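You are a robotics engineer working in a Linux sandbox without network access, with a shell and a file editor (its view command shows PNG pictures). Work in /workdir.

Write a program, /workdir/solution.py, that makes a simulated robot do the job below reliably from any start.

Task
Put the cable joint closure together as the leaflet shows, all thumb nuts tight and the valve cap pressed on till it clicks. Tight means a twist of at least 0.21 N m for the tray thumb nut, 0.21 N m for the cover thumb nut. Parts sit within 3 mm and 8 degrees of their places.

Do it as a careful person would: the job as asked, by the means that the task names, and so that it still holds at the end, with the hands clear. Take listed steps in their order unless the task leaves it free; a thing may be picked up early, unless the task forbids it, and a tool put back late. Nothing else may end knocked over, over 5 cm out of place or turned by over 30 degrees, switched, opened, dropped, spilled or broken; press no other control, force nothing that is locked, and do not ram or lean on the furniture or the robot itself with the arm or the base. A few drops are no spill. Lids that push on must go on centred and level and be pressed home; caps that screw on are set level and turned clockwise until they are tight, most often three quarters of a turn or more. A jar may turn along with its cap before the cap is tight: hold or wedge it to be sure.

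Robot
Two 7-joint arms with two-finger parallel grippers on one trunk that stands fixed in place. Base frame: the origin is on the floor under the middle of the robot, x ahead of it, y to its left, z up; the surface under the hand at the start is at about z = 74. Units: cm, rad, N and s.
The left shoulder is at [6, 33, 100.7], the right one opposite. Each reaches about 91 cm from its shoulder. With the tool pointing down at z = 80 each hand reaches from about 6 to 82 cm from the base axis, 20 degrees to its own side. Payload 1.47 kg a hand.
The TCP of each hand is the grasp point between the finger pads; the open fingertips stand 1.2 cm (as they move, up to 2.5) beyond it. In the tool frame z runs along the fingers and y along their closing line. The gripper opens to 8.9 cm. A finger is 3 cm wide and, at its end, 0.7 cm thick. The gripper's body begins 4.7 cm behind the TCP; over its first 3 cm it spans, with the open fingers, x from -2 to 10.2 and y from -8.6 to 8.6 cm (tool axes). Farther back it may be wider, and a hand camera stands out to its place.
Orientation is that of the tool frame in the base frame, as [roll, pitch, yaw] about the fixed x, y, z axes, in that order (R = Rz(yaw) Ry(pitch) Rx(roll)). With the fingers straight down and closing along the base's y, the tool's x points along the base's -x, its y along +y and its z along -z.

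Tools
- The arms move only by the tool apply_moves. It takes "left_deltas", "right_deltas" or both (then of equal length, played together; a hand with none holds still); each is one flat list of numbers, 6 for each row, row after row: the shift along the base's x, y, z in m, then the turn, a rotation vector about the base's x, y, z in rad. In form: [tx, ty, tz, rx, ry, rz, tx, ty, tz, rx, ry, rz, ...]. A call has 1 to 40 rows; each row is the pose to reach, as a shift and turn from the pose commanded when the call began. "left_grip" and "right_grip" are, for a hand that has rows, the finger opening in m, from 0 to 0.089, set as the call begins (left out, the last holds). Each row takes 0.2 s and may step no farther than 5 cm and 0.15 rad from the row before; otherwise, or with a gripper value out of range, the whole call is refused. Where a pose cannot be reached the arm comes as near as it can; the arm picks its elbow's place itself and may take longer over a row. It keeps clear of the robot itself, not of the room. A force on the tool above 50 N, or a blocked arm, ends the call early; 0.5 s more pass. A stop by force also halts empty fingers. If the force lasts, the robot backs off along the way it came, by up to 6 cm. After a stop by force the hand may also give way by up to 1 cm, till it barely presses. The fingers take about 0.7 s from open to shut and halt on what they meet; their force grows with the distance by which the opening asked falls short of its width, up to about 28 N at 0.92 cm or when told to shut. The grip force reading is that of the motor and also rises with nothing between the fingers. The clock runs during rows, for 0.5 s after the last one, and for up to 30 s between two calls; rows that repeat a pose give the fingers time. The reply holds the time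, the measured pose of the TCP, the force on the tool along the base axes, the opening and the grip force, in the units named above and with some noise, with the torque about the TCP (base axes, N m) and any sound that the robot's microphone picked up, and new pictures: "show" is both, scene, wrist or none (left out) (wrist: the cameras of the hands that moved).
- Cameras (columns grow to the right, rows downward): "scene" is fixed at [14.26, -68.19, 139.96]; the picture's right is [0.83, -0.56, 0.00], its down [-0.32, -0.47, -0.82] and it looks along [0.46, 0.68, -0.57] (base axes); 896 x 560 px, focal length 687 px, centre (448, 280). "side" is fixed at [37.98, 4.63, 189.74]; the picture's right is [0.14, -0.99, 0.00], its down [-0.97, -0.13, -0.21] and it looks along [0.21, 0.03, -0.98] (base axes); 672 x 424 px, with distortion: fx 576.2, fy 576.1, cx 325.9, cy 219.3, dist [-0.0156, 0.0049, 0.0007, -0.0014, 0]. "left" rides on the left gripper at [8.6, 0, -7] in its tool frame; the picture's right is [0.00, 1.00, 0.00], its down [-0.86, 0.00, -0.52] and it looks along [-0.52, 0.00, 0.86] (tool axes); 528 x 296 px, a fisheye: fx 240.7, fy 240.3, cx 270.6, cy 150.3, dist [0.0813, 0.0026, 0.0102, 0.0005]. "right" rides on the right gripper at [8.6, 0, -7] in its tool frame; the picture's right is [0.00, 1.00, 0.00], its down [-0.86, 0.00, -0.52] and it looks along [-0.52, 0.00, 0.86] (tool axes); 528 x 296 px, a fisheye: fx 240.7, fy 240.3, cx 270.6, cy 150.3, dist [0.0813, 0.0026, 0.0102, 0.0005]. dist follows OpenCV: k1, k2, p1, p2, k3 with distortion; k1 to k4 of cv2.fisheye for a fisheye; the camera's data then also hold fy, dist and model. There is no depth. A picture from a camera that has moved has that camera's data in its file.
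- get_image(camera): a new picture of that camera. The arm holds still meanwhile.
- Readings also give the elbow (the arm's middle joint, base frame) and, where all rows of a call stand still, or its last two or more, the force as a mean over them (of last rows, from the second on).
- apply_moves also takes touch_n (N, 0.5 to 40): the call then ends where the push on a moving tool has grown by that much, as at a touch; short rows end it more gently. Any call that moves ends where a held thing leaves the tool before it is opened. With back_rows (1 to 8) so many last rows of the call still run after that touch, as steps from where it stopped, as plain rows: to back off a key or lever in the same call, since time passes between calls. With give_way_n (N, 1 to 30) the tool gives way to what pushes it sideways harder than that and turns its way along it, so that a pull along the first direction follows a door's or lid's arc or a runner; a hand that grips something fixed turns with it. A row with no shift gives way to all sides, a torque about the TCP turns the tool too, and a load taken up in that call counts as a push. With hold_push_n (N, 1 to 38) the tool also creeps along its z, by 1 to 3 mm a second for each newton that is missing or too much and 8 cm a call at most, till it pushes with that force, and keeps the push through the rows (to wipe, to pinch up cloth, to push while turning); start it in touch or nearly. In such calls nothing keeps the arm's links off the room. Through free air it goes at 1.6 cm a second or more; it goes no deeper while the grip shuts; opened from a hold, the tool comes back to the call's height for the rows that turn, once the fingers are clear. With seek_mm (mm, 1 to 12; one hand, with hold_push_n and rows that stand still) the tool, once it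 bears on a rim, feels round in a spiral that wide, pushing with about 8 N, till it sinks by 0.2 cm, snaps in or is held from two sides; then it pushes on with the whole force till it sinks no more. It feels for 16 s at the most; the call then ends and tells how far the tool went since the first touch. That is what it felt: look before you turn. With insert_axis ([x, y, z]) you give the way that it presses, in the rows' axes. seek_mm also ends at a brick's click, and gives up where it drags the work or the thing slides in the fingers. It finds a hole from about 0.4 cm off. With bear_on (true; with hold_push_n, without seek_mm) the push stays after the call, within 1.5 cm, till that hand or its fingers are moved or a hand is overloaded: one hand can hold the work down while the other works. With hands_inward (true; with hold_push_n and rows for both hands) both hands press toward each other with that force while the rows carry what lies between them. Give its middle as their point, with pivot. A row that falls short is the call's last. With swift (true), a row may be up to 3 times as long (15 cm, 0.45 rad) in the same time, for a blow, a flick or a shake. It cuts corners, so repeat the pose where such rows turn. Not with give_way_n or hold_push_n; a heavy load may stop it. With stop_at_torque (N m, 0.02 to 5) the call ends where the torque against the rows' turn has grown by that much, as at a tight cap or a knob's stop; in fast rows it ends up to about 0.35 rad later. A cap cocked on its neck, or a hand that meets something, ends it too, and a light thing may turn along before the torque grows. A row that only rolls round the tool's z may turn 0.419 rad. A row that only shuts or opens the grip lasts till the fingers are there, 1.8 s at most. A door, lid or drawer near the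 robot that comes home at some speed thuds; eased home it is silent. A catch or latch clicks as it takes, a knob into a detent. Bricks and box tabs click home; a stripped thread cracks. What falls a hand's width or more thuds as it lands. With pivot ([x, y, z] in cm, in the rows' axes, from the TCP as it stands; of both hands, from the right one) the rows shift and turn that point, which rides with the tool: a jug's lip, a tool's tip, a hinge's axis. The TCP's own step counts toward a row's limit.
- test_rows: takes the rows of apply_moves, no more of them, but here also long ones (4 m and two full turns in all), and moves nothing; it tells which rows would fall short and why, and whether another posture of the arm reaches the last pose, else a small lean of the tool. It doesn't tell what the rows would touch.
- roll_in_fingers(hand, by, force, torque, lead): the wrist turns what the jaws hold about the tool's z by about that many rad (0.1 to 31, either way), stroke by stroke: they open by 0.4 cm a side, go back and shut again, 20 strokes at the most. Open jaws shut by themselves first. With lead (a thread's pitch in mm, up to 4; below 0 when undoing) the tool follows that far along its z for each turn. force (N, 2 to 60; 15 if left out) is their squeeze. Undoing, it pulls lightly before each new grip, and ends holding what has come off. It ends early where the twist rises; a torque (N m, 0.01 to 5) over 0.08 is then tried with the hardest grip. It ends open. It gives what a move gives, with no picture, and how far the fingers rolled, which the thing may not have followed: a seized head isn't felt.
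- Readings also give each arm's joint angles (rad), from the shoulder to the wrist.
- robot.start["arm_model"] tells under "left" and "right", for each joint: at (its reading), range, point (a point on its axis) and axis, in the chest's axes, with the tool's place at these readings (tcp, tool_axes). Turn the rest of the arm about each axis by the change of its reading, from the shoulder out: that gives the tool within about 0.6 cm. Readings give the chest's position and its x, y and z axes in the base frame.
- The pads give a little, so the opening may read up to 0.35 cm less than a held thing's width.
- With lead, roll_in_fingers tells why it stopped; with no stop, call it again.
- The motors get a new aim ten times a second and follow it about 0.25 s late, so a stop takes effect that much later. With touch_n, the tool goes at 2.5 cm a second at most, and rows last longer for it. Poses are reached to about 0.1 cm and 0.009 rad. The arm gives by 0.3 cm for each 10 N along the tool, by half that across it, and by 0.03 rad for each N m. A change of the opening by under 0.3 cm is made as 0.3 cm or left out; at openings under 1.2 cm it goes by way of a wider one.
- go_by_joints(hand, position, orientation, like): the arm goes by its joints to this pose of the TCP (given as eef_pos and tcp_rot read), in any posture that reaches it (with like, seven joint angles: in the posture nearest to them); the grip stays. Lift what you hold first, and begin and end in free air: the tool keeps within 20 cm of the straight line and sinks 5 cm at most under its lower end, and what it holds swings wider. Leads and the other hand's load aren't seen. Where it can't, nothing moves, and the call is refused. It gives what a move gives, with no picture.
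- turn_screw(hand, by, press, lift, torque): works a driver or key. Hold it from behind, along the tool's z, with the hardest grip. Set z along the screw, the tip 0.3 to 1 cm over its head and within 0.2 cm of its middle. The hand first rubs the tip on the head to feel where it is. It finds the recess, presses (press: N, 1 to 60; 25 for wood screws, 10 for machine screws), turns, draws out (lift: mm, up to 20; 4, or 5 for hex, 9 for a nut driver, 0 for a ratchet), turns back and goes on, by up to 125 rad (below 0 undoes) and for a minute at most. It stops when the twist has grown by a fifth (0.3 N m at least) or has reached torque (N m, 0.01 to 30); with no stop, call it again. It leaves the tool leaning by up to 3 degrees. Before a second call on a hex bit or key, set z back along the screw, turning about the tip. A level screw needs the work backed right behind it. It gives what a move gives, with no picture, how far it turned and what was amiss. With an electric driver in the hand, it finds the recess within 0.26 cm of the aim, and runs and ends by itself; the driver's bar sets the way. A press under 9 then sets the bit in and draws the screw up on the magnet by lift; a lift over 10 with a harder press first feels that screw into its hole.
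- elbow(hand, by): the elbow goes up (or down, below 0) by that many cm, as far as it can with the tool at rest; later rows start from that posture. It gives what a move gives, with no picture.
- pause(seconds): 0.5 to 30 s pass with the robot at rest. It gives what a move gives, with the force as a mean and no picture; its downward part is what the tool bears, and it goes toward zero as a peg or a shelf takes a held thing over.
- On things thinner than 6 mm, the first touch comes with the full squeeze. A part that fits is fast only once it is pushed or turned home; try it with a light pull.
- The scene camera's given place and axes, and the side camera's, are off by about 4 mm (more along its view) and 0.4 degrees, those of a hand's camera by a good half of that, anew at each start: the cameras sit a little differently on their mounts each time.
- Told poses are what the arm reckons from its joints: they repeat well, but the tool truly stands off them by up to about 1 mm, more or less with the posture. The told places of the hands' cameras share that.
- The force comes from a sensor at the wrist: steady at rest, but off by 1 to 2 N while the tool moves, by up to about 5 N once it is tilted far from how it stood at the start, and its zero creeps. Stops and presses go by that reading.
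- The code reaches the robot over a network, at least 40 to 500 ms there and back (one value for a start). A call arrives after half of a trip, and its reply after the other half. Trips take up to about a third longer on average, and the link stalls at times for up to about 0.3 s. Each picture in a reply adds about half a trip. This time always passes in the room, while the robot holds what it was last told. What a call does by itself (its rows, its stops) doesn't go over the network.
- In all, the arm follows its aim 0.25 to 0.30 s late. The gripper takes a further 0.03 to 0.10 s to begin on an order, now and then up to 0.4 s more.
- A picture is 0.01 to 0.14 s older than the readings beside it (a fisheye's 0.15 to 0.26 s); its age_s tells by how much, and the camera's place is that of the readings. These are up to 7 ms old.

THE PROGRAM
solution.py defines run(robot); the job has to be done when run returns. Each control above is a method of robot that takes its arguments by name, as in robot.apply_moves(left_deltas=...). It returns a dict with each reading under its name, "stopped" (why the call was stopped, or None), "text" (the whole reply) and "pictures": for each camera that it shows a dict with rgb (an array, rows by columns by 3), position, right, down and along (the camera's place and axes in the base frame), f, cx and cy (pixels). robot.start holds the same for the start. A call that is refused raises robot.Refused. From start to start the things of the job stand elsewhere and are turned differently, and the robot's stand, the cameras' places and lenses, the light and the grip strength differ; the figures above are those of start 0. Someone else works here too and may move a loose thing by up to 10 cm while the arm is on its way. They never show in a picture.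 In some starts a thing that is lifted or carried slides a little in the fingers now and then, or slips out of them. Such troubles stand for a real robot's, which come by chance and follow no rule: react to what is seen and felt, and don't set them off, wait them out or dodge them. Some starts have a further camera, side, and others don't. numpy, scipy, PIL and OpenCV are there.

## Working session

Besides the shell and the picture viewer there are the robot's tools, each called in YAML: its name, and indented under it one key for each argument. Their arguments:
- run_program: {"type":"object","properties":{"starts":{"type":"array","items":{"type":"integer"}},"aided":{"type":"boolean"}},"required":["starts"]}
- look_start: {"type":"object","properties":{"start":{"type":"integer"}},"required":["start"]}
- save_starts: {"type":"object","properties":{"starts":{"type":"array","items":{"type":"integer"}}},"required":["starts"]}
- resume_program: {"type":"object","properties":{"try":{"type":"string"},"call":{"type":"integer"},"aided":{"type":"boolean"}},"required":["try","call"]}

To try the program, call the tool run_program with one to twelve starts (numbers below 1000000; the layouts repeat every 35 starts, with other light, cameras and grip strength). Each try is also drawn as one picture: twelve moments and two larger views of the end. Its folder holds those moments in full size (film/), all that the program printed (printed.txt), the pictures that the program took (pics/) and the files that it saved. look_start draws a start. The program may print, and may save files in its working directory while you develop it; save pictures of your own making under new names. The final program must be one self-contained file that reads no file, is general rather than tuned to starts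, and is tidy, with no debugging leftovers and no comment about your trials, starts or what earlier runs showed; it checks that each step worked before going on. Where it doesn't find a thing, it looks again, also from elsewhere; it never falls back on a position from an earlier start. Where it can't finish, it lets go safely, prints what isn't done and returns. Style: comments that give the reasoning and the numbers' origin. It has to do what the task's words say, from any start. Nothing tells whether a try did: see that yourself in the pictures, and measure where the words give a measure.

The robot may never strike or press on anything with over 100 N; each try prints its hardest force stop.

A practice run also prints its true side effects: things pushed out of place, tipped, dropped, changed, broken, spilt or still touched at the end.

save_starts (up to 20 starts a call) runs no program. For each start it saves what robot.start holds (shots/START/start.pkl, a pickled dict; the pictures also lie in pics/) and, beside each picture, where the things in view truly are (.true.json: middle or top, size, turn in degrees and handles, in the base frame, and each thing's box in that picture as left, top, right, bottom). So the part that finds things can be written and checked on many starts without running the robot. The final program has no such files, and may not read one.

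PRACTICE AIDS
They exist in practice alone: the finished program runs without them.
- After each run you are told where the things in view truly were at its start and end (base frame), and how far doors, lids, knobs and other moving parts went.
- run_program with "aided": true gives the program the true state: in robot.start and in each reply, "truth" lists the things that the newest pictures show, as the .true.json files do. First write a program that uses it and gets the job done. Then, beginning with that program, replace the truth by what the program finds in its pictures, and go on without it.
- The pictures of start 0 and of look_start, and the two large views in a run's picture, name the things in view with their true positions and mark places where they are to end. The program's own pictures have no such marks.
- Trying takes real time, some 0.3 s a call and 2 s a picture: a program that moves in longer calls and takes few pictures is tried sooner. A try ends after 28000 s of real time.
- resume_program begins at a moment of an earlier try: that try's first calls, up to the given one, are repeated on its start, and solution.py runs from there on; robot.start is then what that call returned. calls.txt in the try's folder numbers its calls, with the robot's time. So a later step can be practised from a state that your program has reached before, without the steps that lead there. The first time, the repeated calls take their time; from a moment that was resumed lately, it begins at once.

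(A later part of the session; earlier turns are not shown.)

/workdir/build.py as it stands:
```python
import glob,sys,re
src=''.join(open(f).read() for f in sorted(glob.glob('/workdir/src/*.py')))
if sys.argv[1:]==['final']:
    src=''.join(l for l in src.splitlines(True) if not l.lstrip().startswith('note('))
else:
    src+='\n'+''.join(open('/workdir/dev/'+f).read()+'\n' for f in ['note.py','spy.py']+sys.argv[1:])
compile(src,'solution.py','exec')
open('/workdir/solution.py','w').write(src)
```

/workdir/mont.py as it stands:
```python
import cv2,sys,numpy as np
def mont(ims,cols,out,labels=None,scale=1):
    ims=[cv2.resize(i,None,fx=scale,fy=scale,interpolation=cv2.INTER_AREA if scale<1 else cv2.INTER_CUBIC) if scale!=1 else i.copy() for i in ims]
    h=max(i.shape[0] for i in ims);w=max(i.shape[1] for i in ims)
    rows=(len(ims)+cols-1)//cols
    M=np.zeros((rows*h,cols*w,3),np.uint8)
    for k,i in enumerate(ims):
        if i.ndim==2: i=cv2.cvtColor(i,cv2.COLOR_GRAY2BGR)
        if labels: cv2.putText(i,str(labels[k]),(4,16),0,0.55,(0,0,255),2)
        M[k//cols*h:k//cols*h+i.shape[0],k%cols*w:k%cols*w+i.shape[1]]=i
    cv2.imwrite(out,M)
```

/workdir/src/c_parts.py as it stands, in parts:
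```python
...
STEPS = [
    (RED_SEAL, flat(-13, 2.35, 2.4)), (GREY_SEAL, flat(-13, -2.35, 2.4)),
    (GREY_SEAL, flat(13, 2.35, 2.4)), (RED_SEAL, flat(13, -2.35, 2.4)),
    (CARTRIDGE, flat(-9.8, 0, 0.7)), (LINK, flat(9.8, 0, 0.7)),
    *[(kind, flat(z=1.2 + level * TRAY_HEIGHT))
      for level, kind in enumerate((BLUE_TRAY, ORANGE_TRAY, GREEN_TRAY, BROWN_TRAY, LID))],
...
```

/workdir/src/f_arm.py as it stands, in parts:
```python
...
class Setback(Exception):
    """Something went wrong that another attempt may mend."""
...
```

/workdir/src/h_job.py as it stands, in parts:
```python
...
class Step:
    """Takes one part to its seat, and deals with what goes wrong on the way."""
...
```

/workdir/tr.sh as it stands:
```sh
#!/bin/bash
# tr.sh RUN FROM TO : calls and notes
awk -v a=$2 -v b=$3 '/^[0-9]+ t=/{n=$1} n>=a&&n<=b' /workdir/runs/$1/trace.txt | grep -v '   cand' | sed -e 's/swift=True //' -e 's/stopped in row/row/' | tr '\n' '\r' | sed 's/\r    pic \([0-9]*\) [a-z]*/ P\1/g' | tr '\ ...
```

```bash
cd /workdir; cat dev/lib.py; cat dev/spy.py; cat dev/note.py
```

```text
import glob,pickle,sys,json,os,time
sys.path.insert(0,'/workdir')
exec(open('/workdir/dev/note.py').read())
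for f in sorted(glob.glob('/workdir/src/*.py')): exec(compile(open(f).read(),f,'exec'))
from mont import mont
np.set_printoptions(precision=3,suppress=True,linewidth=170)
def toolpose(st,h): return frame(st[h+'_eef_pos'],Rotation.from_euler('xyz',st[h+'_tcp_rot']).as_rotvec())
def loadlog(r):
    if os.path.exists(f'/workdir/runs/{r}/log.pkl'): return pickle.load(open(f'/workdir/runs/{r}/log.pkl','rb'))
    L=[]
    with open(f'/workdir/runs/{r}/log.pks','rb') as f:
        try:
            while True: L.append(pickle.load(f))
        except (EOFError,pickle.UnpicklingError): return L
def mkviews(L,cams=None):
    cams={} if cams is None else cams; V=[]
    for e in L:
        h=e['cam']
        if h not in('left','right'): continue
        T=toolpose(e['state'],h)
        if h not in cams: cams[h]=Camera(e['pic'],T)
        V.append(View(e['pic']['rgb'],cams[h],T,e['state'][h+'_width']))
    return V
def overlay(view,items,scale=2,blockers=(),crop=None):
    im=cv2.resize(np.clip(view.rgb,0,255).astype(np.uint8)[...,::-1],None,fx=scale,fy=scale,interpolation=cv2.INTER_CUBIC)
    for sh,P in items:
        pts,_=visible_edges(view,sh,P,list(blockers))
        for u,v in view.pixels(carry(P,pts)): cv2.circle(im,(int(((u+.5)*scale-.5)*8),int(((v+.5)*scale-.5)*8)),6,(255,0,255),-1,cv2.LINE_AA,3)
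    if crop:
        sh,P=items[0]; c=view.pixels(carry(P,sh.middle))*scale; im=cv2.getRectSubPix(im,(crop,crop),(float(c[0]),float(c[1])))
    return im
KINDS={k.name:k for k in list(globals().values()) if isinstance(k,Kind)}
def viewof(e):
    h=e['cam']; T=toolpose(e['state'],h); c=Camera(e['pic'],T)
    if 'cams' in e: vars(c).update(e['cams'][h])
    return View(e['pic']['rgb'],c,T,e['state'][h+'_width'])
def thingsof(e): return [Thing(KINDS[n],p,s) for n,p,s in e['things']]
import pickle as _pk, os as _os, time as _tm, re as _re
class Spy:
    def __init__(s,r):
        s._r=r; s.start=r.start; s.Refused=r.Refused; s.npic=0; s.state={}; s.n=0; s.f=open('trace.txt','w'); s.t0=_tm.time(); _NOTE[0]=s.f
        s._keep(r.start)
    def _keep(s,o):
        s.state={**s.state,**{k:v for k,v in o.items() if k!='pictures'}}
        for c,p in o.get('pictures',{}).items():
            b=_BENCH[0]; extra={}
            if b: extra=dict(cams={a.hand:dict(vars(a.camera)) for a in b.arms},things=[(t.kind.name,t.pose,t.seat) for t in b.things],clutter=b.clutter.astype('f2'))
            st=_STEP[0]
            if st and st.plan: extra.update(kind=st.kind.name,grasp=st.plan.grasp,goal=st.plan.goal,holding=st.arm.holding)
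            e=dict(cam=c,pic=p,state=s.state,call=s.n,**extra); print('    pic',s.npic,c,file=s.f); s.npic+=1
            with open('log.pks','ab') as f: _pk.dump(e,f)
    def __getattr__(s,name):
        def call(**k):
            hs=[h for h in('left','right') if h+'_deltas' in k or k.get('hand')==h]
            kk={a:(f'{len(b)//6}x'+str([round(v*m,2) for v,m in zip(b[-6:],(100,100,100,1,1,1))]).replace(' ','') if a.endswith('deltas') else (round(b,4) if isinstance(b,float) else np.round(b,2).tolist() if isinstance(b,list) else b)) for a,b in k.items() if a not in('show','insert_axis')}
            try: o=getattr(s._r,name)(**k)
            except s.Refused as e:
                print('REFUSED',name,kk,e,file=s.f,flush=True); raise
            s.n+=1
            line=f'{s.n} t={o.get("time_s")} '+(name+' ' if name!='apply_moves' else '')+' '.join(f'{a}={b}' for a,b in kk.items()).replace('_deltas','')
            for h in hs:
                if h+'_eef_pos' in o: line+=f" -> p={o[h+'_eef_pos']} F={o[h+'_contact_force']} Tz={o[h+'_wrist_torque'][2]} w={o[h+'_width']} g={o[h+'_finger_force']} q={[round(v,1) for v in o[h+'_joint angles']]}".replace(', ',',')
            ex=[l for l in o['text'].split('\n') if not l.startswith(('left_','right_','chest','time_s','taken')) and 'joints allow' not in l]
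            print(line,*(['!!',_re.sub('; the commanded pose.*?(got|one)','',' / '.join(ex)).replace('the force on the tool changed by as much as was asked','touch')] if ex else []),file=s.f)
            s._keep(o); s.f.flush(); return o
        return call
_BENCH=[None]
_binit=Bench.__init__
def _bi(self,robot): _binit(self,robot); _BENCH[0]=self
Bench.__init__=_bi
_STEP=[None]
_sinit=Step.__init__
def _si(self,*a): _sinit(self,*a); _STEP[0]=self
Step.__init__=_si
_run=run
START=int(_re.findall(r'start(\d+)',_os.getcwd()+' start0')[0])
def run(robot):
    import sys; sys.tracebacklimit=0
    robot=Spy(robot)
    try: _run(robot)
    except Exception:
        import traceback; sys.tracebacklimit=50; traceback.print_exc(file=robot.f); robot.f.flush(); sys.tracebacklimit=0; raise
    note('END',robot.state['time_s'],_tm.time()-robot.t0)
def _fmt(a):
    import numpy as np
    if isinstance(a,np.ndarray) and a.shape==(4,4):
        t=np.degrees(np.arccos(np.clip(abs(a[2,2]) if False else a[2,2],-1,1)))
        return '<%.2f,%.2f,%.2f y%.1f t%.1f>'%(*a[:3,3],np.degrees(np.arctan2(a[1,0],a[0,0])),t)
    if isinstance(a,np.ndarray): return str(a.round(3).tolist()).replace(' ','')
    if isinstance(a,(float,np.floating)): return '%.3f'%a
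    return str(a)
_NOTE=[None]
def note(*a):
    if _NOTE[0] is not False: print('#',*map(_fmt,a),file=_NOTE[0],flush=True)
```

View /workdir/runs/011_start143/film.png

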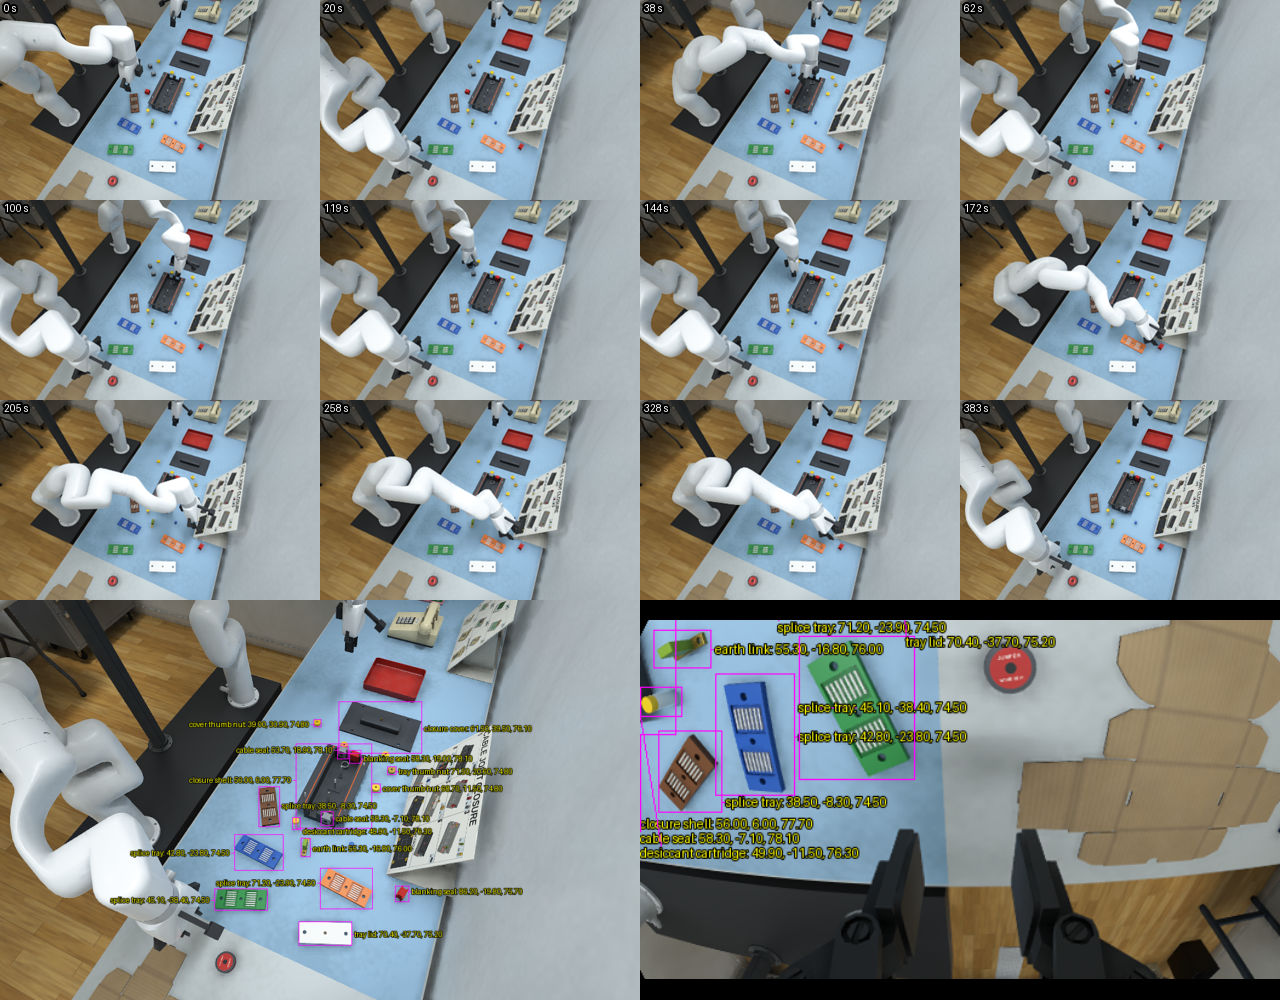

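```bash
cd /workdir; ./tr.sh 011_start143 52 66 330; cat lay.py; cat /tmp/c.py
```

```text
52 t=161.7 left=5x[-0.09,0.01,7.0,0.0,0.0,-0.0] -> p=[58.26,-7.06,85.48] F=[0.1,-0.1,0.0] Tz=0.01 w=2.64 g=0.0 q=[0.5,0.8,0.3,1.3,-0.2,1.1,0.8] P29
# track shell 0.760 <56.05,5.94,74.07 y-90.0 t0.2> [0.016,-0.033,0.027]
# seated cable seal 0.740 [0.013,0.01,-0.014] [0.003,0.004,0.006]
# PLAN blanking seal 68.934 right False 0.300 <86.30,-19.88,74.00 y-15.2 t0.0> <85.72,-19.73,78.00 y-15.2 t135.0> <56.70,-29.52,78.00 y60.0 t135.0>
53 t=165.7 left=12x[-14.26,57.06,12.52,0.01,0.01,-0.0] -> p=[43.97,50.08,97.99] F=[0.0,-0.3,0.5] Tz=0.02 w=2.64 g=0.1 q=[-0.3,-0.2,-0.2,2.2,-0.0,1.1,-0.4]
54 t=169.7 right_grip=0.0375 right=13x[34.9,32.15,-12.91,-0.1,-0.78,-0.25] -> p=[78.84,-17.96,85.03] F=[-0.3,-0.3,-0.1] Tz=0.01 w=3.75 g=0.1 q=[0.8,0.9,-0.7,1.6,0.2,0.1,0.6] P30
# track blanking seal 0.821 <86.17,-19.78,74.00 y-14.6 t0.0> [-0.13,0.105,0.0]
55 t=171.6 right=5x[4.52,-1.15,-4.8,0.0,0.0,0.01] -> p=[82.12,-18.7,81.6] F=[-3.6,-0.6,1.6] Tz=0.07 w=3.75 g=0.1 q=[0.7,1.1,-0.6,1.4,0.2,0.1,0.6] !! stops so far: 1, the hardest at 50 N / row 4 (right hand): the force on the tool passed its limit at 50 N (the readings are from after the stop) P31
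# SETBACK blanking seal the right hand met something
56 t=173.9 elbow hand=right by=30 -> p=[82.12,-18.69,81.6] F=[-4.1,-0.4,2.0] Tz=0.07 w=3.75 g=0.1 q=[0.4,0.9,-0.3,1.4,-0.8,0.2,1.3] !! right hand out of reach, approached as far as the arm can: row 1 / stops so far: 1, the hardest at 50 N
57 t=176.5 right_grip=0.089 right=8x[-3.44,-9.05,8.97,0.04,0.33,0.25] -> p=[78.77,-27.67,90.6] F=[0.0,0.3,-0.5] Tz=-0.04 w=8.87 g=0.0 q=[-0.1,0.7,0.3,1.4,-0.4,0.6,0.3] !! stops so far: 1, the hardest at 50 N P32
58 t=179.1 right_grip=0.089 right=7x[-10.03,7.98,-0.01,-0.0,-0.0,0.0] -> p=[68.76,-19.72,90.55] F=[-0.3,0.1,-0.3] Tz=-0.01 w=8.87 g=0.1 q=[-0.1,0.4,0.3,1.9,-0.5,0.5,0.6] !! stops so far: 1, the hardest at 50 N P33
59 t=181.7 right_grip=0.089 right=7x[9.98,7.99,0.01,-0.0,-0.0,0.0] -> p=[78.73,-11.7,90.59] F=[-0.3,0.2,0.0] Tz=-0.03 w=8.87 g=0.1 q=[0.1,0.8,0.3,1.2,-0.5,0.7,0.6] !! stops so far: 1, the hardest at 50 N P34
# found again blanking seal <86.25,-19.77,74.00 y165.0 t0.0>
# PLAN blanking seal 69.006 right False 0.300 <86.25,-19.77,74.00 y165.0 t0.0> <85.67,-19.61,78.00 y-15.0 t135.0> <56.70,-29.52,78.00 y60.0 t135.0>
60 t=191.1 right_grip=0.0375 right=7x[0.15,-6.06,-5.5,-0.04,-0.33,-0.26] -> p=[78.88,-17.77,85.12] F=[-0.2,-0.1,-0.3] Tz=-0.01 w=3.75 g=0.0 q=[0.4,0.8,-0.3,1.5,-0.9,0.3,1.4] !! stops so far: 1, the hardest at 50 N P35
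# track blanking seal 0.828 <86.27,-19.76,74.00 y165.6 t0.0> [0.021,0.006,0.0]
61 t=193.3 right=5x[4.65,-1.27,-4.82,0.0,0.0,0.01] -> p=[83.47,-19.09,80.28] F=[-0.1,-0.1,-0.1] Tz=-0.02 w=3.75 g=0.0 q=[0.3,1.0,-0.2,1.3,-0.9,0.3,1.3] !! stops so far: 1, the hardest at 50 N P36
# track blanking seal 0.836 <86.17,-19.76,74.00 y165.5 t0.0> [-0.104,0.004,0.0]
# track blanking seal 0.809 <86.25,-19.77,74.01 y165.5 t0.1> [0.085,-0.007,0.006]
62 t=195.6 touch_n=4 right=7x[2.18,-0.55,-2.26,0.0,0.0,-0.0] -> p=[84.52,-19.34,79.29] F=[-0.7,-0.7,0.7] Tz=0.01 w=3.75 g=0.3 q=[0.3,1.1,-0.2,1.2,-0.8,0.3,1.3] !! stops so far: 1, the hardest at 50 N / row 5 (right hand): touch
63 t=197.1 right=2x[-4.33,1.14,4.37,0.0,0.0,-0.0] -> p=[80.14,-18.13,83.64] F=[0.0,0.3,-0.1] Tz=-0.05 w=3.75 g=0.0 q=[0.4,0.8,-0.3,1.5,-0.9,0.2,1.4] !! stops so far: 1, the hardest at 50 N
# SETBACK blanking seal the fingers did not close on it
64 t=199.5 right_grip=0.089 right=7x[-1.5,-9.54,6.92,0.04,0.33,0.25] -> p=[78.63,-27.73,90.55] F=[-0.3,-0.1,-0.3] Tz=-0.02 w=8.83 g=0.1 q=[-0.2,0.7,0.3,1.4,-0.4,0.6,0.3] !! stops so far: 1, the hardest at 50 N P37
65 t=202.0 right_grip=0.089 right=7x[-9.99,8.0,0.01,0.0,-0.0,0.0] -> p=[68.6,-19.71,90.57] F=[-0.1,-0.3,-0.6] Tz=0.01 w=8.83 g=0.1 q=[-0.1,0.4,0.3,1.9,-0.5,0.5,0.6] !! stops so far: 1, the hardest at 50 N P38
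66 t=204.6 right_grip=0.089 right=7x[10.02,8.0,0.0,0.0,-0.0,0.0] -> p=[78.72,-11.68,90.57] F=[-0.3,-0.1,-0.2] Tz=-0.01 w=8.83 g=0.0 q=[0.1,0.8,0.3,1.2,-0.5,0.7,0.6] !! stops so far: 1, the hardest at 50 N P39
# found again blanking seal <86.27,-19.82,74.00 y164.7 t0.0>
# PLAN blanking seal 71.934 right False 0.300 <86.27,-19.82,74.00 y164.7 t0.0> <85.69,-19.66,78.00 y-15.3 t135.0> <56.70,-29.52,78.00 y60.0 t135.0>
import json,glob,pickle,numpy as np
def things(s):
    T={}
    for f in glob.glob(f'/workdir/shots/{s}/pics/*.true.json'):
        for t in json.load(open(f))['things']:
            T[(t['name'],tuple(t['centre']))]=t
    return sorted(T.values(),key=lambda t:t['name'])
def start(s): return pickle.load(open(f'/workdir/shots/{s}/start.pkl','rb'))
if __name__=='__main__':
  for s in range(40):
    d=start(s)
    T=things(s)
    sh=[t for t in T if t['name']=='closure shell'][0]
    cv=[t for t in T if t['name']=='closure cover'][0]
    print(s,len(T),list(d['pictures']),d['left_eef_pos'],d['right_eef_pos'],d['pictures']['scene']['position'],sh['centre'],sh['yaw'],sh['size'],cv['centre'],cv['yaw'])
exec(open('/workdir/dev/lib.py').read())
import lay
class R: start=lay.start(0)
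KN={'closure shell':SHELL,'closure cover':COVER,'blanking seal':RED_SEAL,'cable seal':GREY_SEAL,'desiccant cartridge':CARTRIDGE,'earth link':LINK,'splice tray':BLUE_TRAY,'tray lid':LID,'tray thumb nut':TRAY_NUT,'cover thumb nut':COVER_NUT}
for s in range(35):
    b=Bench(R); t0=time.time()
    b.things=[Thing(KN[t['name']],flat(*t['centre'][:2],74+KN[t['name']].stand,np.radians(t['yaw']))) for t in lay.things(s) if t['name'] in KN]
    trays=b.all(BLUE_TRAY)
    for t,k in zip(trays,(BLUE_TRAY,ORANGE_TRAY,GREEN_TRAY,BROWN_TRAY)): t.kind=k
    out=[]; sl=min(max(a.slack(b.shell.pose@seat@flat(z=k.tip+2.5+k.lead+.8)@DOWN) for a in b.arms) for k,seat in STEPS)
    for k,seat in STEPS:
        st=Step(b,k,seat); loose=[t for t in b.all(k) if t.seat is None]
        if not loose: continue
        (c,p),t=min(((st.plan_for(t),t) for t in loose),key=lambda x:x[0][0])
        if p is None: out.append(k.name+':NONE')
        elif not p.fits or c>3.3: out.append('%s:%.1f%s%d'%(k.name[:7],c,'' if p.fits else 'S',round(180-np.degrees(tilt(t.pose@p.grasp)))) )
        t.seat=seat; t.pose=st.target
    print(s,'%.0fs slack %.1f'%(time.time()-t0,sl),*out)
```

```bash
cd /workdir; cp -r src /tmp/src_011; cat > dev/surv.py <<'E'
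# survey only
def _sr(self):
    b=self.bench
    _pk.dump(dict(things=[(t.kind.name,t.pose,t.seat) for t in b.things],clutter=b.clutter),open('survey.pkl','wb'))
    raise Setback('survey only')
Step.run=_sr
del STEPS[1:]
E
python3 build.py surv.py
```

```text
(no output)
```

run_program:
  starts: [175,176,177,178,179,180,181,182,183,184,185,186]

```text
start 175: the program ran to its end; ended at 79 s after 21 calls; force stops 0; side effects: none; picture: runs/012_start175/film.png
truly, at the start (base frame, cm): closure shell middle [58.8, 13.0, 77.7], turned -89.0 degrees; cable seal middle [39.9, 24.2, 75.7], turned 11.0 degrees; blanking seal middle [73.6, -10.0, 75.7], turned 50.0 degrees; blanking seal middle [72.3, 18.6, 75.7], turned 164.0 degrees; cable seal middle [70.8, 9.1, 75.7], turned -159.0 degrees; desiccant cartridge middle [39.1, 1.0, 76.3], turned -39.0 degrees; earth link middle [75.1, -40.1, 76.0], turned -135.0 degrees; splice tray middle [56.0, -19.4, 74.5], turned -7.0 degrees; splice tray middle [72.6, -18.8, 74.5], turned -4.0 degrees; splice tray middle [62.3, -35.9, 74.5], turned -178.0 degrees; splice tray middle [58.5, -10.5, 74.5], turned 1.0 degrees; tray lid middle [83.2, -27.8, 75.2], turned 6.0 degrees; closure cover middle [56.2, 45.1, 76.1], turned -6.0 degrees; tray thumb nut middle [84.2, 36.2, 74.8], turned 105.0 degrees; cover thumb nut middle [46.6, 12.6, 74.8], turned -43.0 degrees; cover thumb nut middle [79.6, 42.0, 74.8], turned -49.0 degrees
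truly, at the end (base frame, cm): closure shell middle [58.8, 13.0, 77.7], turned -89.0 degrees; cable seal middle [39.9, 24.2, 75.7], turned 11.0 degrees; blanking seal middle [73.6, -10.0, 75.7], turned 50.0 degrees; blanking seal middle [72.3, 18.6, 75.7], turned 164.0 degrees; cable seal middle [70.8, 9.1, 75.7], turned -159.0 degrees; desiccant cartridge middle [39.1, 1.0, 76.3], turned -39.0 degrees; earth link middle [75.1, -40.1, 76.0], turned -135.0 degrees; splice tray middle [56.0, -19.4, 74.5], turned -7.0 degrees; splice tray middle [72.6, -18.8, 74.5], turned -4.0 degrees; splice tray middle [62.3, -35.9, 74.5], turned -178.0 degrees; splice tray middle [58.5, -10.5, 74.5], turned 1.0 degrees; tray lid middle [83.2, -27.8, 75.2], turned 6.0 degrees; closure cover middle [56.2, 45.1, 76.1], turned -6.0 degrees; tray thumb nut middle [84.2, 36.2, 74.8], turned 105.0 degrees; cover thumb nut middle [46.6, 12.6, 74.8], turned -43.0 degrees; cover thumb nut middle [79.6, 42.0, 74.8], turned -49.0 degrees
Stopped: survey only.
Not fitted: blanking seal.

start 176: the program ran to its end; ended at 79 s after 20 calls; force stops 0; side effects: none; picture: runs/012_start176/film.png
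truly, at the start (base frame, cm): closure shell middle [56.0, -4.0, 77.7], turned -90.0 degrees; cable seal middle [70.5, -15.1, 75.7], turned -48.0 degrees; blanking seal middle [72.1, 0.0, 75.7], turned -81.0 degrees; blanking seal middle [66.1, -24.2, 75.7], turned 46.0 degrees; cable seal middle [44.5, 4.0, 75.7], turned -171.0 degrees; desiccant cartridge middle [49.5, -49.2, 76.3], turned -20.0 degrees; earth link middle [67.2, -1.4, 76.0], turned -162.0 degrees; splice tray middle [37.7, -37.2, 74.5], turned 4.0 degrees; splice tray middle [67.0, -32.2, 74.5], turned 8.0 degrees; splice tray middle [69.9, -52.3, 74.5], turned 172.0 degrees; splice tray middle [39.2, -17.9, 74.5], turned 171.0 degrees; tray lid middle [74.5, -41.6, 75.2], turned -2.0 degrees; closure cover middle [58.6, 33.7, 76.1], turned 11.0 degrees; tray thumb nut middle [69.8, 13.9, 74.8], turned -11.0 degrees; cover thumb nut middle [44.3, 12.7, 74.8], turned 141.0 degrees; cover thumb nut middle [35.5, 7.4, 74.8], turned -21.0 degrees
truly, at the end (base frame, cm): closure shell middle [56.0, -4.0, 77.7], turned -90.0 degrees; cable seal middle [70.5, -15.1, 75.7], turned -48.0 degrees; blanking seal middle [72.1, 0.0, 75.7], turned -81.0 degrees; blanking seal middle [66.1, -24.2, 75.7], turned 46.0 degrees; cable seal middle [44.5, 4.0, 75.7], turned -171.0 degrees; desiccant cartridge middle [49.5, -49.2, 76.3], turned -20.0 degrees; earth link middle [67.2, -1.4, 76.0], turned -162.0 degrees; splice tray middle [37.7, -37.2, 74.5], turned 4.0 degrees; splice tray middle [67.0, -32.2, 74.5], turned 8.0 degrees; splice tray middle [69.9, -52.3, 74.5], turned 172.0 degrees; splice tray middle [39.2, -17.9, 74.5], turned 171.0 degrees; tray lid middle [74.5, -41.6, 75.2], turned -2.0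 degrees; closure cover middle [58.6, 33.7, 76.1], turned 11.0 degrees; tray thumb nut middle [69.8, 13.9, 74.8], turned -11.0 degrees; cover thumb nut middle [44.3, 12.7, 74.8], turned 141.0 degrees; cover thumb nut middle [35.5, 7.4, 74.8], turned -21.0 degrees
Stopped: survey only.
Not fitted: blanking seal.

start 177: the program ran to its end; ended at 84 s after 23 calls; force stops 0; side effects: none; picture: runs/012_start177/film.png
truly, at the start (base frame, cm): closure shell middle [55.9, -4.4, 77.7], turned -90.0 degrees; cable seal middle [57.8, 18.3, 75.7], turned -178.0 degrees; blanking seal middle [70.0, 9.0, 75.7], turned 157.0 degrees; blanking seal middle [64.9, 13.0, 75.7], turned -105.0 degrees; cable seal middle [33.3, 5.3, 75.7], turned 145.0 degrees; desiccant cartridge middle [62.4, -27.4, 76.3], turned -69.0 degrees; earth link middle [68.4, -18.6, 76.0], turned 153.0 degrees; splice tray middle [53.5, -37.7, 74.5], turned 25.0 degrees; splice tray middle [70.5, -34.0, 74.5], turned -2.0 degrees; splice tray middle [39.3, -48.1, 74.5], turned -109.0 degrees; splice tray middle [49.4, -25.6, 74.5], turned 13.0 degrees; tray lid middle [79.5, -43.1, 75.2], turned -8.0 degrees; closure cover middle [64.0, 30.8, 76.1], turned -6.0 degrees; tray thumb nut middle [72.5, -9.0, 74.8], turned -163.0 degrees; cover thumb nut middle [40.1, -5.9, 74.8], turned 162.0 degrees; cover thumb nut middle [67.9, 2.4, 74.8], turned 78.0 degrees
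truly, at the end (base frame, cm): closure shell middle [55.9, -4.4, 77.7], turned -90.0 degrees; cable seal middle [57.8, 18.3, 75.7], turned -178.0 degrees; blanking seal middle [70.0, 9.0, 75.7], turned 157.0 degrees; blanking seal middle [64.9, 13.0, 75.7], turned -105.0 degrees; cable seal middle [33.3, 5.3, 75.7], turned 145.0 degrees; desiccant cartridge middle [62.4, -27.4, 76.3], turned -69.0 degrees; earth link middle [68.4, -18.6, 76.0], turned 153.0 degrees; splice tray middle [53.5, -37.7, 74.5], turned 25.0 degrees; splice tray middle [70.5, -34.0, 74.5], turned -2.0 degrees; splice tray middle [39.3, -48.1, 74.5], turned -109.0 degrees; splice tray middle [49.4, -25.6, 74.5], turned 13.0 degrees; tray lid middle [79.5, -43.1, 75.2], turned -8.0 degrees; closure cover middle [64.0, 30.8, 76.1], turned -6.0 degrees; tray thumb nut middle [72.5, -9.0, 74.8], turned -163.0 degrees; cover thumb nut middle [40.1, -5.9, 74.8], turned 162.0 degrees; cover thumb nut middle [67.9, 2.4, 74.8], turned 78.0 degrees
Stopped: survey only.
Not fitted: blanking seal.

start 178: the program ran to its end; ended at 75 s after 20 calls; force stops 0; side effects: none; picture: runs/012_start178/film.png
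truly, at the start (base frame, cm): closure shell middle [56.0, 6.0, 77.7], turned -90.0 degrees; cable seal middle [35.4, 23.6, 75.7], turned 54.0 degrees; blanking seal middle [86.3, -19.8, 75.7], turned -15.0 degrees; blanking seal middle [43.2, 2.1, 75.7], turned -86.0 degrees; cable seal middle [40.7, 17.7, 75.7], turned 126.0 degrees; desiccant cartridge middle [49.9, -11.5, 76.3], turned 123.0 degrees; earth link middle [55.4, -16.8, 76.0], turned 10.0 degrees; splice tray middle [42.9, -23.8, 74.5], turned -5.0 degrees; splice tray middle [71.2, -23.9, 74.5], turned -6.0 degrees; splice tray middle [45.2, -38.3, 74.5], turned 21.0 degrees; splice tray middle [38.5, -8.3, 74.5], turned 122.0 degrees; tray lid middle [70.4, -37.6, 75.2], turned 21.0 degrees; closure cover middle [61.5, 39.5, 76.1], turned 0.0 degrees; tray thumb nut middle [71.5, 20.6, 74.8], turned -136.0 degrees; cover thumb nut middle [39.0, 31.0, 74.8], turned -22.0 degrees; cover thumb nut middle [68.6, 11.5, 74.8], turned 40.0 degrees
truly, at the end (base frame, cm): closure shell middle [56.0, 6.0, 77.7], turned -90.0 degrees; cable seal middle [35.4, 23.6, 75.7], turned 54.0 degrees; blanking seal middle [86.3, -19.8, 75.7], turned -15.0 degrees; blanking seal middle [43.2, 2.1, 75.7], turned -86.0 degrees; cable seal middle [40.7, 17.7, 75.7], turned 126.0 degrees; desiccant cartridge middle [49.9, -11.5, 76.3], turned 123.0 degrees; earth link middle [55.4, -16.8, 76.0], turned 10.0 degrees; splice tray middle [42.9, -23.8, 74.5], turned -5.0 degrees; splice tray middle [71.2, -23.9, 74.5], turned -6.0 degrees; splice tray middle [45.2, -38.3, 74.5], turned 21.0 degrees; splice tray middle [38.5, -8.3, 74.5], turned 122.0 degrees; tray lid middle [70.4, -37.6, 75.2], turned 21.0 degrees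; closure cover middle [61.5, 39.5, 76.1], turned 0.0 degrees; tray thumb nut middle [71.5, 20.6, 74.8], turned -136.0 degrees; cover thumb nut middle [39.0, 31.0, 74.8], turned -22.0 degrees; cover thumb nut middle [68.6, 11.5, 74.8], turned 40.0 degrees
Stopped: survey only.
Not fitted: blanking seal.

start 179: the program ran to its end; ended at 74 s after 20 calls; force stops 0; side effects: none; picture: runs/012_start179/film.png
truly, at the start (base frame, cm): closure shell middle [56.0, 6.0, 77.7], turned -90.0 degrees; cable seal middle [71.9, 12.2, 75.7], turned 153.0 degrees; blanking seal middle [68.3, 5.1, 75.7], turned -11.0 degrees; blanking seal middle [31.7, -2.1, 75.7], turned 156.0 degrees; cable seal middle [42.2, 14.1, 75.7], turned -23.0 degrees; desiccant cartridge middle [63.9, -23.9, 76.3], turned 36.0 degrees; earth link middle [68.1, -12.6, 76.0], turned -35.0 degrees; splice tray middle [53.5, -24.0, 74.5], turned 2.0 degrees; splice tray middle [75.4, -23.6, 74.5], turned 172.0 degrees; splice tray middle [44.8, -36.0, 74.5], turned -116.0 degrees; splice tray middle [56.7, -13.7, 74.5], turned -1.0 degrees; tray lid middle [63.2, -36.9, 75.2], turned 4.0 degrees; closure cover middle [61.4, 35.3, 76.1], turned 5.0 degrees; tray thumb nut middle [83.6, 33.3, 74.8], turned -178.0 degrees; cover thumb nut middle [41.5, 0.7, 74.8], turned 141.0 degrees; cover thumb nut middle [73.3, -1.5, 74.8], turned -58.0 degrees
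truly, at the end (base frame, cm): closure shell middle [56.0, 6.0, 77.7], turned -90.0 degrees; cable seal middle [71.9, 12.2, 75.7], turned 153.0 degrees; blanking seal middle [68.3, 5.1, 75.7], turned -11.0 degrees; blanking seal middle [31.7, -2.1, 75.7], turned 156.0 degrees; cable seal middle [42.2, 14.1, 75.7], turned -23.0 degrees; desiccant cartridge middle [63.9, -23.9, 76.3], turned 36.0 degrees; earth link middle [68.1, -12.6, 76.0], turned -35.0 degrees; splice tray middle [53.5, -24.0, 74.5], turned 2.0 degrees; splice tray middle [75.4, -23.6, 74.5], turned 172.0 degrees; splice tray middle [44.8, -36.0, 74.5], turned -116.0 degrees; splice tray middle [56.7, -13.7, 74.5], turned -1.0 degrees; tray lid middle [63.2, -36.9, 75.2], turned 4.0 degrees; closure cover middle [61.4, 35.3, 76.1], turned 5.0 degrees; tray thumb nut middle [83.6, 33.3, 74.8], turned -178.0 degrees; cover thumb nut middle [41.5, 0.7, 74.8], turned 141.0 degrees; cover thumb nut middle [73.3, -1.5, 74.8], turned -58.0 degrees
Stopped: survey only.
Not fitted: blanking seal.

start 180: the program ran to its end; ended at 81 s after 18 calls; force stops 0; side effects: none; picture: runs/012_start180/film.png
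truly, at the start (base frame, cm): closure shell middle [56.8, 14.2, 77.7], turned -91.0 degrees; cable seal middle [67.7, 41.0, 75.7], turned -142.0 degrees; blanking seal middle [38.8, 16.0, 75.7], turned 157.0 degrees; blanking seal middle [69.1, 15.2, 75.7], turned 46.0 degrees; cable seal middle [77.8, 28.4, 75.7], turned -170.0 degrees; desiccant cartridge middle [86.7, -33.5, 76.3], turned 108.0 degrees; earth link middle [67.9, -13.2, 76.0], turned -56.0 degrees; splice tray middle [39.0, 4.5, 74.5], turned -74.0 degrees; splice tray middle [59.5, -38.1, 74.5], turned -165.0 degrees; splice tray middle [54.6, -28.2, 74.5], turned -6.0 degrees; splice tray middle [31.5, -16.4, 74.5], turned -7.0 degrees; tray lid middle [71.8, -26.0, 75.2], turned 10.0 degrees; closure cover middle [42.6, 44.6, 76.1], turned -167.0 degrees; tray thumb nut middle [85.0, 38.5, 74.8], turned 64.0 degrees; cover thumb nut middle [41.7, 22.1, 74.8], turned -114.0 degrees; cover thumb nut middle [31.6, 22.7, 74.8], turned -47.0 degrees
truly, at the end (base frame, cm): closure shell middle [56.8, 14.2, 77.7], turned -91.0 degrees; cable seal middle [67.7, 41.0, 75.7], turned -142.0 degrees; blanking seal middle [38.8, 16.0, 75.7], turned 157.0 degrees; blanking seal middle [69.1, 15.2, 75.7], turned 46.0 degrees; cable seal middle [77.8, 28.4, 75.7], turned -170.0 degrees; desiccant cartridge middle [86.7, -33.5, 76.3], turned 108.0 degrees; earth link middle [67.9, -13.2, 76.0], turned -56.0 degrees; splice tray middle [39.0, 4.5, 74.5], turned -74.0 degrees; splice tray middle [59.5, -38.1, 74.5], turned -165.0 degrees; splice tray middle [54.6, -28.2, 74.5], turned -6.0 degrees; splice tray middle [31.5, -16.4, 74.5], turned -7.0 degrees; tray lid middle [71.8, -26.0, 75.2], turned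 10.0 degrees; closure cover middle [42.6, 44.6, 76.1], turned -167.0 degrees; tray thumb nut middle [85.0, 38.5, 74.8], turned 64.0 degrees; cover thumb nut middle [41.7, 22.1, 74.8], turned -114.0 degrees; cover thumb nut middle [31.6, 22.7, 74.8], turned -47.0 degrees
Stopped: survey only.
Not fitted: blanking seal.

start 181: the program ran to its end; ended at 77 s after 19 calls; force stops 0; side effects: none; picture: runs/012_start181/film.png
truly, at the start (base frame, cm): closure shell middle [56.0, 6.0, 77.7], turned -90.0 degrees; cable seal middle [68.0, 15.4, 75.7], turned -28.0 degrees; blanking seal middle [68.0, 9.5, 75.7], turned 177.0 degrees; blanking seal middle [57.1, 25.1, 75.7], turned 56.0 degrees; cable seal middle [52.3, 30.2, 75.7], turned -171.0 degrees; desiccant cartridge middle [76.4, -30.7, 76.3], turned -80.0 degrees; earth link middle [69.6, -11.1, 76.0], turned -147.0 degrees; splice tray middle [42.4, -20.8, 74.5], turned 1.0 degrees; splice tray middle [63.3, -22.3, 74.5], turned -17.0 degrees; splice tray middle [44.8, -40.2, 74.5], turned 5.0 degrees; splice tray middle [38.5, -7.3, 74.5], turned -68.0 degrees; tray lid middle [62.6, -34.8, 75.2], turned -7.0 degrees; closure cover middle [70.7, 41.7, 76.1], turned 4.0 degrees; tray thumb nut middle [68.7, 23.4, 74.8], turned -139.0 degrees; cover thumb nut middle [42.4, 8.1, 74.8], turned 84.0 degrees; cover thumb nut middle [33.9, 6.8, 74.8], turned 167.0 degrees
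truly, at the end (base frame, cm): closure shell middle [56.0, 6.0, 77.7], turned -90.0 degrees; cable seal middle [68.0, 15.4, 75.7], turned -28.0 degrees; blanking seal middle [68.0, 9.5, 75.7], turned 177.0 degrees; blanking seal middle [57.1, 25.1, 75.7], turned 56.0 degrees; cable seal middle [52.3, 30.2, 75.7], turned -171.0 degrees; desiccant cartridge middle [76.4, -30.7, 76.3], turned -80.0 degrees; earth link middle [69.6, -11.1, 76.0], turned -147.0 degrees; splice tray middle [42.4, -20.8, 74.5], turned 1.0 degrees; splice tray middle [63.3, -22.3, 74.5], turned -17.0 degrees; splice tray middle [44.8, -40.2, 74.5], turned 5.0 degrees; splice tray middle [38.5, -7.3, 74.5], turned -68.0 degrees; tray lid middle [62.6, -34.8, 75.2], turned -7.0 degrees; closure cover middle [70.7, 41.7, 76.1], turned 4.0 degrees; tray thumb nut middle [68.7, 23.4, 74.8], turned -139.0 degrees; cover thumb nut middle [42.4, 8.1, 74.8], turned 84.0 degrees; cover thumb nut middle [33.9, 6.8, 74.8], turned 167.0 degrees
Stopped: survey only.
Not fitted: blanking seal.

start 182: the program ran to its end; ended at 80 s after 21 calls; force stops 0; side effects: none; picture: runs/012_start182/film.png
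truly, at the start (base frame, cm): closure shell middle [54.7, -11.8, 77.7], turned -85.0 degrees; cable seal middle [36.3, 1.7, 75.7], turned -56.0 degrees; blanking seal middle [74.3, -16.3, 75.7], turned -108.0 degrees; blanking seal middle [67.3, 0.2, 75.7], turned 166.0 degrees; cable seal middle [68.3, -13.6, 75.7], turned 114.0 degrees; desiccant cartridge middle [32.4, -15.8, 76.3], turned -5.0 degrees; earth link middle [69.9, -26.4, 76.0], turned -52.0 degrees; splice tray middle [43.7, -41.7, 74.5], turned -14.0 degrees; splice tray middle [76.7, -36.9, 74.5], turned -3.0 degrees; splice tray middle [52.2, -52.4, 74.5], turned 8.0 degrees; splice tray middle [56.3, -32.0, 74.5], turned -3.0 degrees; tray lid middle [74.0, -49.5, 75.2], turned -11.0 degrees; closure cover middle [54.5, 26.6, 76.1], turned -21.0 degrees; tray thumb nut middle [74.1, 13.8, 74.8], turned 85.0 degrees; cover thumb nut middle [66.4, 10.8, 74.8], turned 5.0 degrees; cover thumb nut middle [48.2, 10.0, 74.8], turned -24.0 degrees
truly, at the end (base frame, cm): closure shell middle [54.7, -11.8, 77.7], turned -85.0 degrees; cable seal middle [36.3, 1.7, 75.7], turned -56.0 degrees; blanking seal middle [74.3, -16.3, 75.7], turned -108.0 degrees; blanking seal middle [67.3, 0.2, 75.7], turned 166.0 degrees; cable seal middle [68.3, -13.6, 75.7], turned 114.0 degrees; desiccant cartridge middle [32.4, -15.8, 76.3], turned -5.0 degrees; earth link middle [69.9, -26.4, 76.0], turned -52.0 degrees; splice tray middle [43.7, -41.7, 74.5], turned -14.0 degrees; splice tray middle [76.7, -36.9, 74.5], turned -3.0 degrees; splice tray middle [52.2, -52.4, 74.5], turned 8.0 degrees; splice tray middle [56.3, -32.0, 74.5], turned -3.0 degrees; tray lid middle [74.0, -49.5, 75.2], turned -11.0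 degrees; closure cover middle [54.5, 26.6, 76.1], turned -21.0 degrees; tray thumb nut middle [74.1, 13.8, 74.8], turned 85.0 degrees; cover thumb nut middle [66.4, 10.8, 74.8], turned 5.0 degrees; cover thumb nut middle [48.2, 10.0, 74.8], turned -24.0 degrees
Stopped: survey only.
Not fitted: blanking seal.

start 183: the program ran to its end; ended at 80 s after 22 calls; force stops 0; side effects: none; picture: runs/012_start183/film.png
truly, at the start (base frame, cm): closure shell middle [57.1, 11.9, 77.7], turned -90.0 degrees; cable seal middle [43.1, 16.3, 75.7], turned 72.0 degrees; blanking seal middle [66.1, -8.7, 75.7], turned 153.0 degrees; blanking seal middle [38.3, -6.2, 75.7], turned -88.0 degrees; cable seal middle [65.7, 46.2, 75.7], turned 104.0 degrees; desiccant cartridge middle [72.7, 7.1, 76.3], turned 13.0 degrees; earth link middle [54.8, -38.7, 76.0], turned -19.0 degrees; splice tray middle [55.6, -19.3, 74.5], turned -9.0 degrees; splice tray middle [82.4, -18.1, 74.5], turned 17.0 degrees; splice tray middle [50.9, -30.2, 74.5], turned -11.0 degrees; splice tray middle [54.1, -8.3, 74.5], turned -7.0 degrees; tray lid middle [73.3, -31.4, 75.2], turned 0.0 degrees; closure cover middle [45.2, 45.2, 76.1], turned -6.0 degrees; tray thumb nut middle [61.2, 32.3, 74.8], turned 98.0 degrees; cover thumb nut middle [86.4, 40.3, 74.8], turned 135.0 degrees; cover thumb nut middle [42.9, 22.1, 74.8], turned 75.0 degrees
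truly, at the end (base frame, cm): closure shell middle [57.1, 11.9, 77.7], turned -90.0 degrees; cable seal middle [43.1, 16.3, 75.7], turned 72.0 degrees; blanking seal middle [66.1, -8.7, 75.7], turned 153.0 degrees; blanking seal middle [38.3, -6.2, 75.7], turned -88.0 degrees; cable seal middle [65.7, 46.2, 75.7], turned 104.0 degrees; desiccant cartridge middle [72.7, 7.1, 76.3], turned 13.0 degrees; earth link middle [54.8, -38.7, 76.0], turned -19.0 degrees; splice tray middle [55.6, -19.3, 74.5], turned -9.0 degrees; splice tray middle [82.4, -18.1, 74.5], turned 17.0 degrees; splice tray middle [50.9, -30.2, 74.5], turned -11.0 degrees; splice tray middle [54.1, -8.3, 74.5], turned -7.0 degrees; tray lid middle [73.3, -31.4, 75.2], turned 0.0 degrees; closure cover middle [45.2, 45.2, 76.1], turned -6.0 degrees; tray thumb nut middle [61.2, 32.3, 74.8], turned 98.0 degrees; cover thumb nut middle [86.4, 40.3, 74.8], turned 135.0 degrees; cover thumb nut middle [42.9, 22.1, 74.8], turned 75.0 degrees
Stopped: survey only.
Not fitted: blanking seal.

start 184: the program ran to its end; ended at 77 s after 21 calls; force stops 0; side effects: none; picture: runs/012_start184/film.png
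truly, at the start (base frame, cm): closure shell middle [56.4, 8.8, 77.7], turned -90.0 degrees; cable seal middle [80.3, 32.0, 75.7], turned -141.0 degrees; blanking seal middle [73.6, 13.8, 75.7], turned 174.0 degrees; blanking seal middle [69.7, -11.5, 75.7], turned -107.0 degrees; cable seal middle [70.9, -4.1, 75.7], turned 29.0 degrees; desiccant cartridge middle [71.3, -17.7, 76.3], turned 88.0 degrees; earth link middle [35.5, -13.6, 76.0], turned 162.0 degrees; splice tray middle [45.3, -25.7, 74.5], turned -5.0 degrees; splice tray middle [69.6, -23.9, 74.5], turned 3.0 degrees; splice tray middle [46.3, -39.7, 74.5], turned -126.0 degrees; splice tray middle [57.4, -12.6, 74.5], turned 178.0 degrees; tray lid middle [66.5, -38.2, 75.2], turned 4.0 degrees; closure cover middle [57.3, 44.6, 76.1], turned 4.0 degrees; tray thumb nut middle [68.3, 1.8, 74.8], turned 30.0 degrees; cover thumb nut middle [30.4, 13.1, 74.8], turned -152.0 degrees; cover thumb nut middle [39.8, 16.0, 74.8], turned 175.0 degrees
truly, at the end (base frame, cm): closure shell middle [56.4, 8.8, 77.7], turned -90.0 degrees; cable seal middle [80.3, 32.0, 75.7], turned -141.0 degrees; blanking seal middle [73.6, 13.8, 75.7], turned 174.0 degrees; blanking seal middle [69.7, -11.5, 75.7], turned -107.0 degrees; cable seal middle [70.9, -4.1, 75.7], turned 29.0 degrees; desiccant cartridge middle [71.3, -17.7, 76.3], turned 88.0 degrees; earth link middle [35.5, -13.6, 76.0], turned 162.0 degrees; splice tray middle [45.3, -25.7, 74.5], turned -5.0 degrees; splice tray middle [69.6, -23.9, 74.5], turned 3.0 degrees; splice tray middle [46.3, -39.7, 74.5], turned -126.0 degrees; splice tray middle [57.4, -12.6, 74.5], turned 178.0 degrees; tray lid middle [66.5, -38.2, 75.2], turned 4.0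 degrees; closure cover middle [57.3, 44.6, 76.1], turned 4.0 degrees; tray thumb nut middle [68.3, 1.8, 74.8], turned 30.0 degrees; cover thumb nut middle [30.4, 13.1, 74.8], turned -152.0 degrees; cover thumb nut middle [39.8, 16.0, 74.8], turned 175.0 degrees
Stopped: survey only.
Not fitted: blanking seal.

start 185: the program ran to its end; ended at 79 s after 22 calls; force stops 0; side effects: none; picture: runs/012_start185/film.png
truly, at the start (base frame, cm): closure shell middle [55.6, -9.1, 77.7], turned -91.0 degrees; cable seal middle [34.9, 8.3, 75.7], turned -119.0 degrees; blanking seal middle [70.5, -14.8, 75.7], turned 148.0 degrees; blanking seal middle [65.3, -26.7, 75.7], turned -115.0 degrees; cable seal middle [68.2, -3.8, 75.7], turned -171.0 degrees; desiccant cartridge middle [73.1, -54.4, 76.3], turned 12.0 degrees; earth link middle [40.3, -18.3, 76.0], turned 113.0 degrees; splice tray middle [53.8, -39.7, 74.5], turned -12.0 degrees; splice tray middle [71.5, -39.6, 74.5], turned -4.0 degrees; splice tray middle [50.1, -57.1, 74.5], turned -122.0 degrees; splice tray middle [54.3, -29.8, 74.5], turned 7.0 degrees; tray lid middle [71.7, -47.6, 75.2], turned 2.0 degrees; closure cover middle [69.7, 28.5, 76.1], turned 8.0 degrees; tray thumb nut middle [70.3, 9.1, 74.8], turned 121.0 degrees; cover thumb nut middle [41.5, -4.4, 74.8], turned -9.0 degrees; cover thumb nut middle [44.0, 18.6, 74.8], turned -122.0 degrees
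truly, at the end (base frame, cm): closure shell middle [55.6, -9.1, 77.7], turned -91.0 degrees; cable seal middle [34.9, 8.3, 75.7], turned -119.0 degrees; blanking seal middle [70.5, -14.8, 75.7], turned 148.0 degrees; blanking seal middle [65.3, -26.7, 75.7], turned -115.0 degrees; cable seal middle [68.2, -3.8, 75.7], turned -171.0 degrees; desiccant cartridge middle [73.1, -54.4, 76.3], turned 12.0 degrees; earth link middle [40.3, -18.3, 76.0], turned 113.0 degrees; splice tray middle [53.8, -39.7, 74.5], turned -12.0 degrees; splice tray middle [71.5, -39.6, 74.5], turned -4.0 degrees; splice tray middle [50.1, -57.1, 74.5], turned -122.0 degrees; splice tray middle [54.3, -29.8, 74.5], turned 7.0 degrees; tray lid middle [71.7, -47.6, 75.2], turned 2.0 degrees; closure cover middle [69.7, 28.5, 76.1], turned 8.0 degrees; tray thumb nut middle [70.3, 9.1, 74.8], turned 121.0 degrees; cover thumb nut middle [41.5, -4.4, 74.8], turned -9.0 degrees; cover thumb nut middle [44.0, 18.6, 74.8], turned -122.0 degrees
Stopped: survey only.
Not fitted: blanking seal.

start 186: the program ran to its end; ended at 79 s after 22 calls; force stops 0; side effects: none; picture: runs/012_start186/film.png
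truly, at the start (base frame, cm): closure shell middle [61.0, -9.0, 77.7], turned -90.0 degrees; cable seal middle [69.6, 17.2, 75.7], turned -166.0 degrees; blanking seal middle [47.8, -23.5, 75.7], turned 57.0 degrees; blanking seal middle [74.5, -16.3, 75.7], turned 168.0 degrees; cable seal middle [64.5, 9.0, 75.7], turned 91.0 degrees; desiccant cartridge middle [75.3, -7.3, 76.3], turned -94.0 degrees; earth link middle [65.0, -59.9, 76.0], turned 125.0 degrees; splice tray middle [58.5, -39.0, 74.5], turned 2.0 degrees; splice tray middle [74.3, -39.3, 74.5], turned -3.0 degrees; splice tray middle [47.3, -53.5, 74.5], turned 65.0 degrees; splice tray middle [63.9, -29.2, 74.5], turned -160.0 degrees; tray lid middle [75.6, -48.1, 75.2], turned 1.0 degrees; closure cover middle [47.8, 24.4, 76.1], turned 161.0 degrees; tray thumb nut middle [70.9, 11.7, 74.8], turned -86.0 degrees; cover thumb nut middle [47.0, -0.9, 74.8], turned -108.0 degrees; cover thumb nut middle [84.5, 18.8, 74.8], turned 3.0 degrees
truly, at the end (base frame, cm): closure shell middle [61.0, -9.0, 77.7], turned -90.0 degrees; cable seal middle [69.6, 17.2, 75.7], turned -166.0 degrees; blanking seal middle [47.8, -23.5, 75.7], turned 57.0 degrees; blanking seal middle [74.5, -16.3, 75.7], turned 168.0 degrees; cable seal middle [64.5, 9.0, 75.7], turned 91.0 degrees; desiccant cartridge middle [75.3, -7.3, 76.3], turned -94.0 degrees; earth link middle [65.0, -59.9, 76.0], turned 125.0 degrees; splice tray middle [58.5, -39.0, 74.5], turned 2.0 degrees; splice tray middle [74.3, -39.3, 74.5], turned -3.0 degrees; splice tray middle [47.3, -53.5, 74.5], turned 65.0 degrees; splice tray middle [63.9, -29.2, 74.5], turned -160.0 degrees; tray lid middle [75.6, -48.1, 75.2], turned 1.0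 degrees; closure cover middle [47.8, 24.4, 76.1], turned 161.0 degrees; tray thumb nut middle [70.9, 11.7, 74.8], turned -86.0 degrees; cover thumb nut middle [47.0, -0.9, 74.8], turned -108.0 degrees; cover thumb nut middle [84.5, 18.8, 74.8], turned 3.0 degrees
Stopped: survey only.
Not fitted: blanking seal.
```

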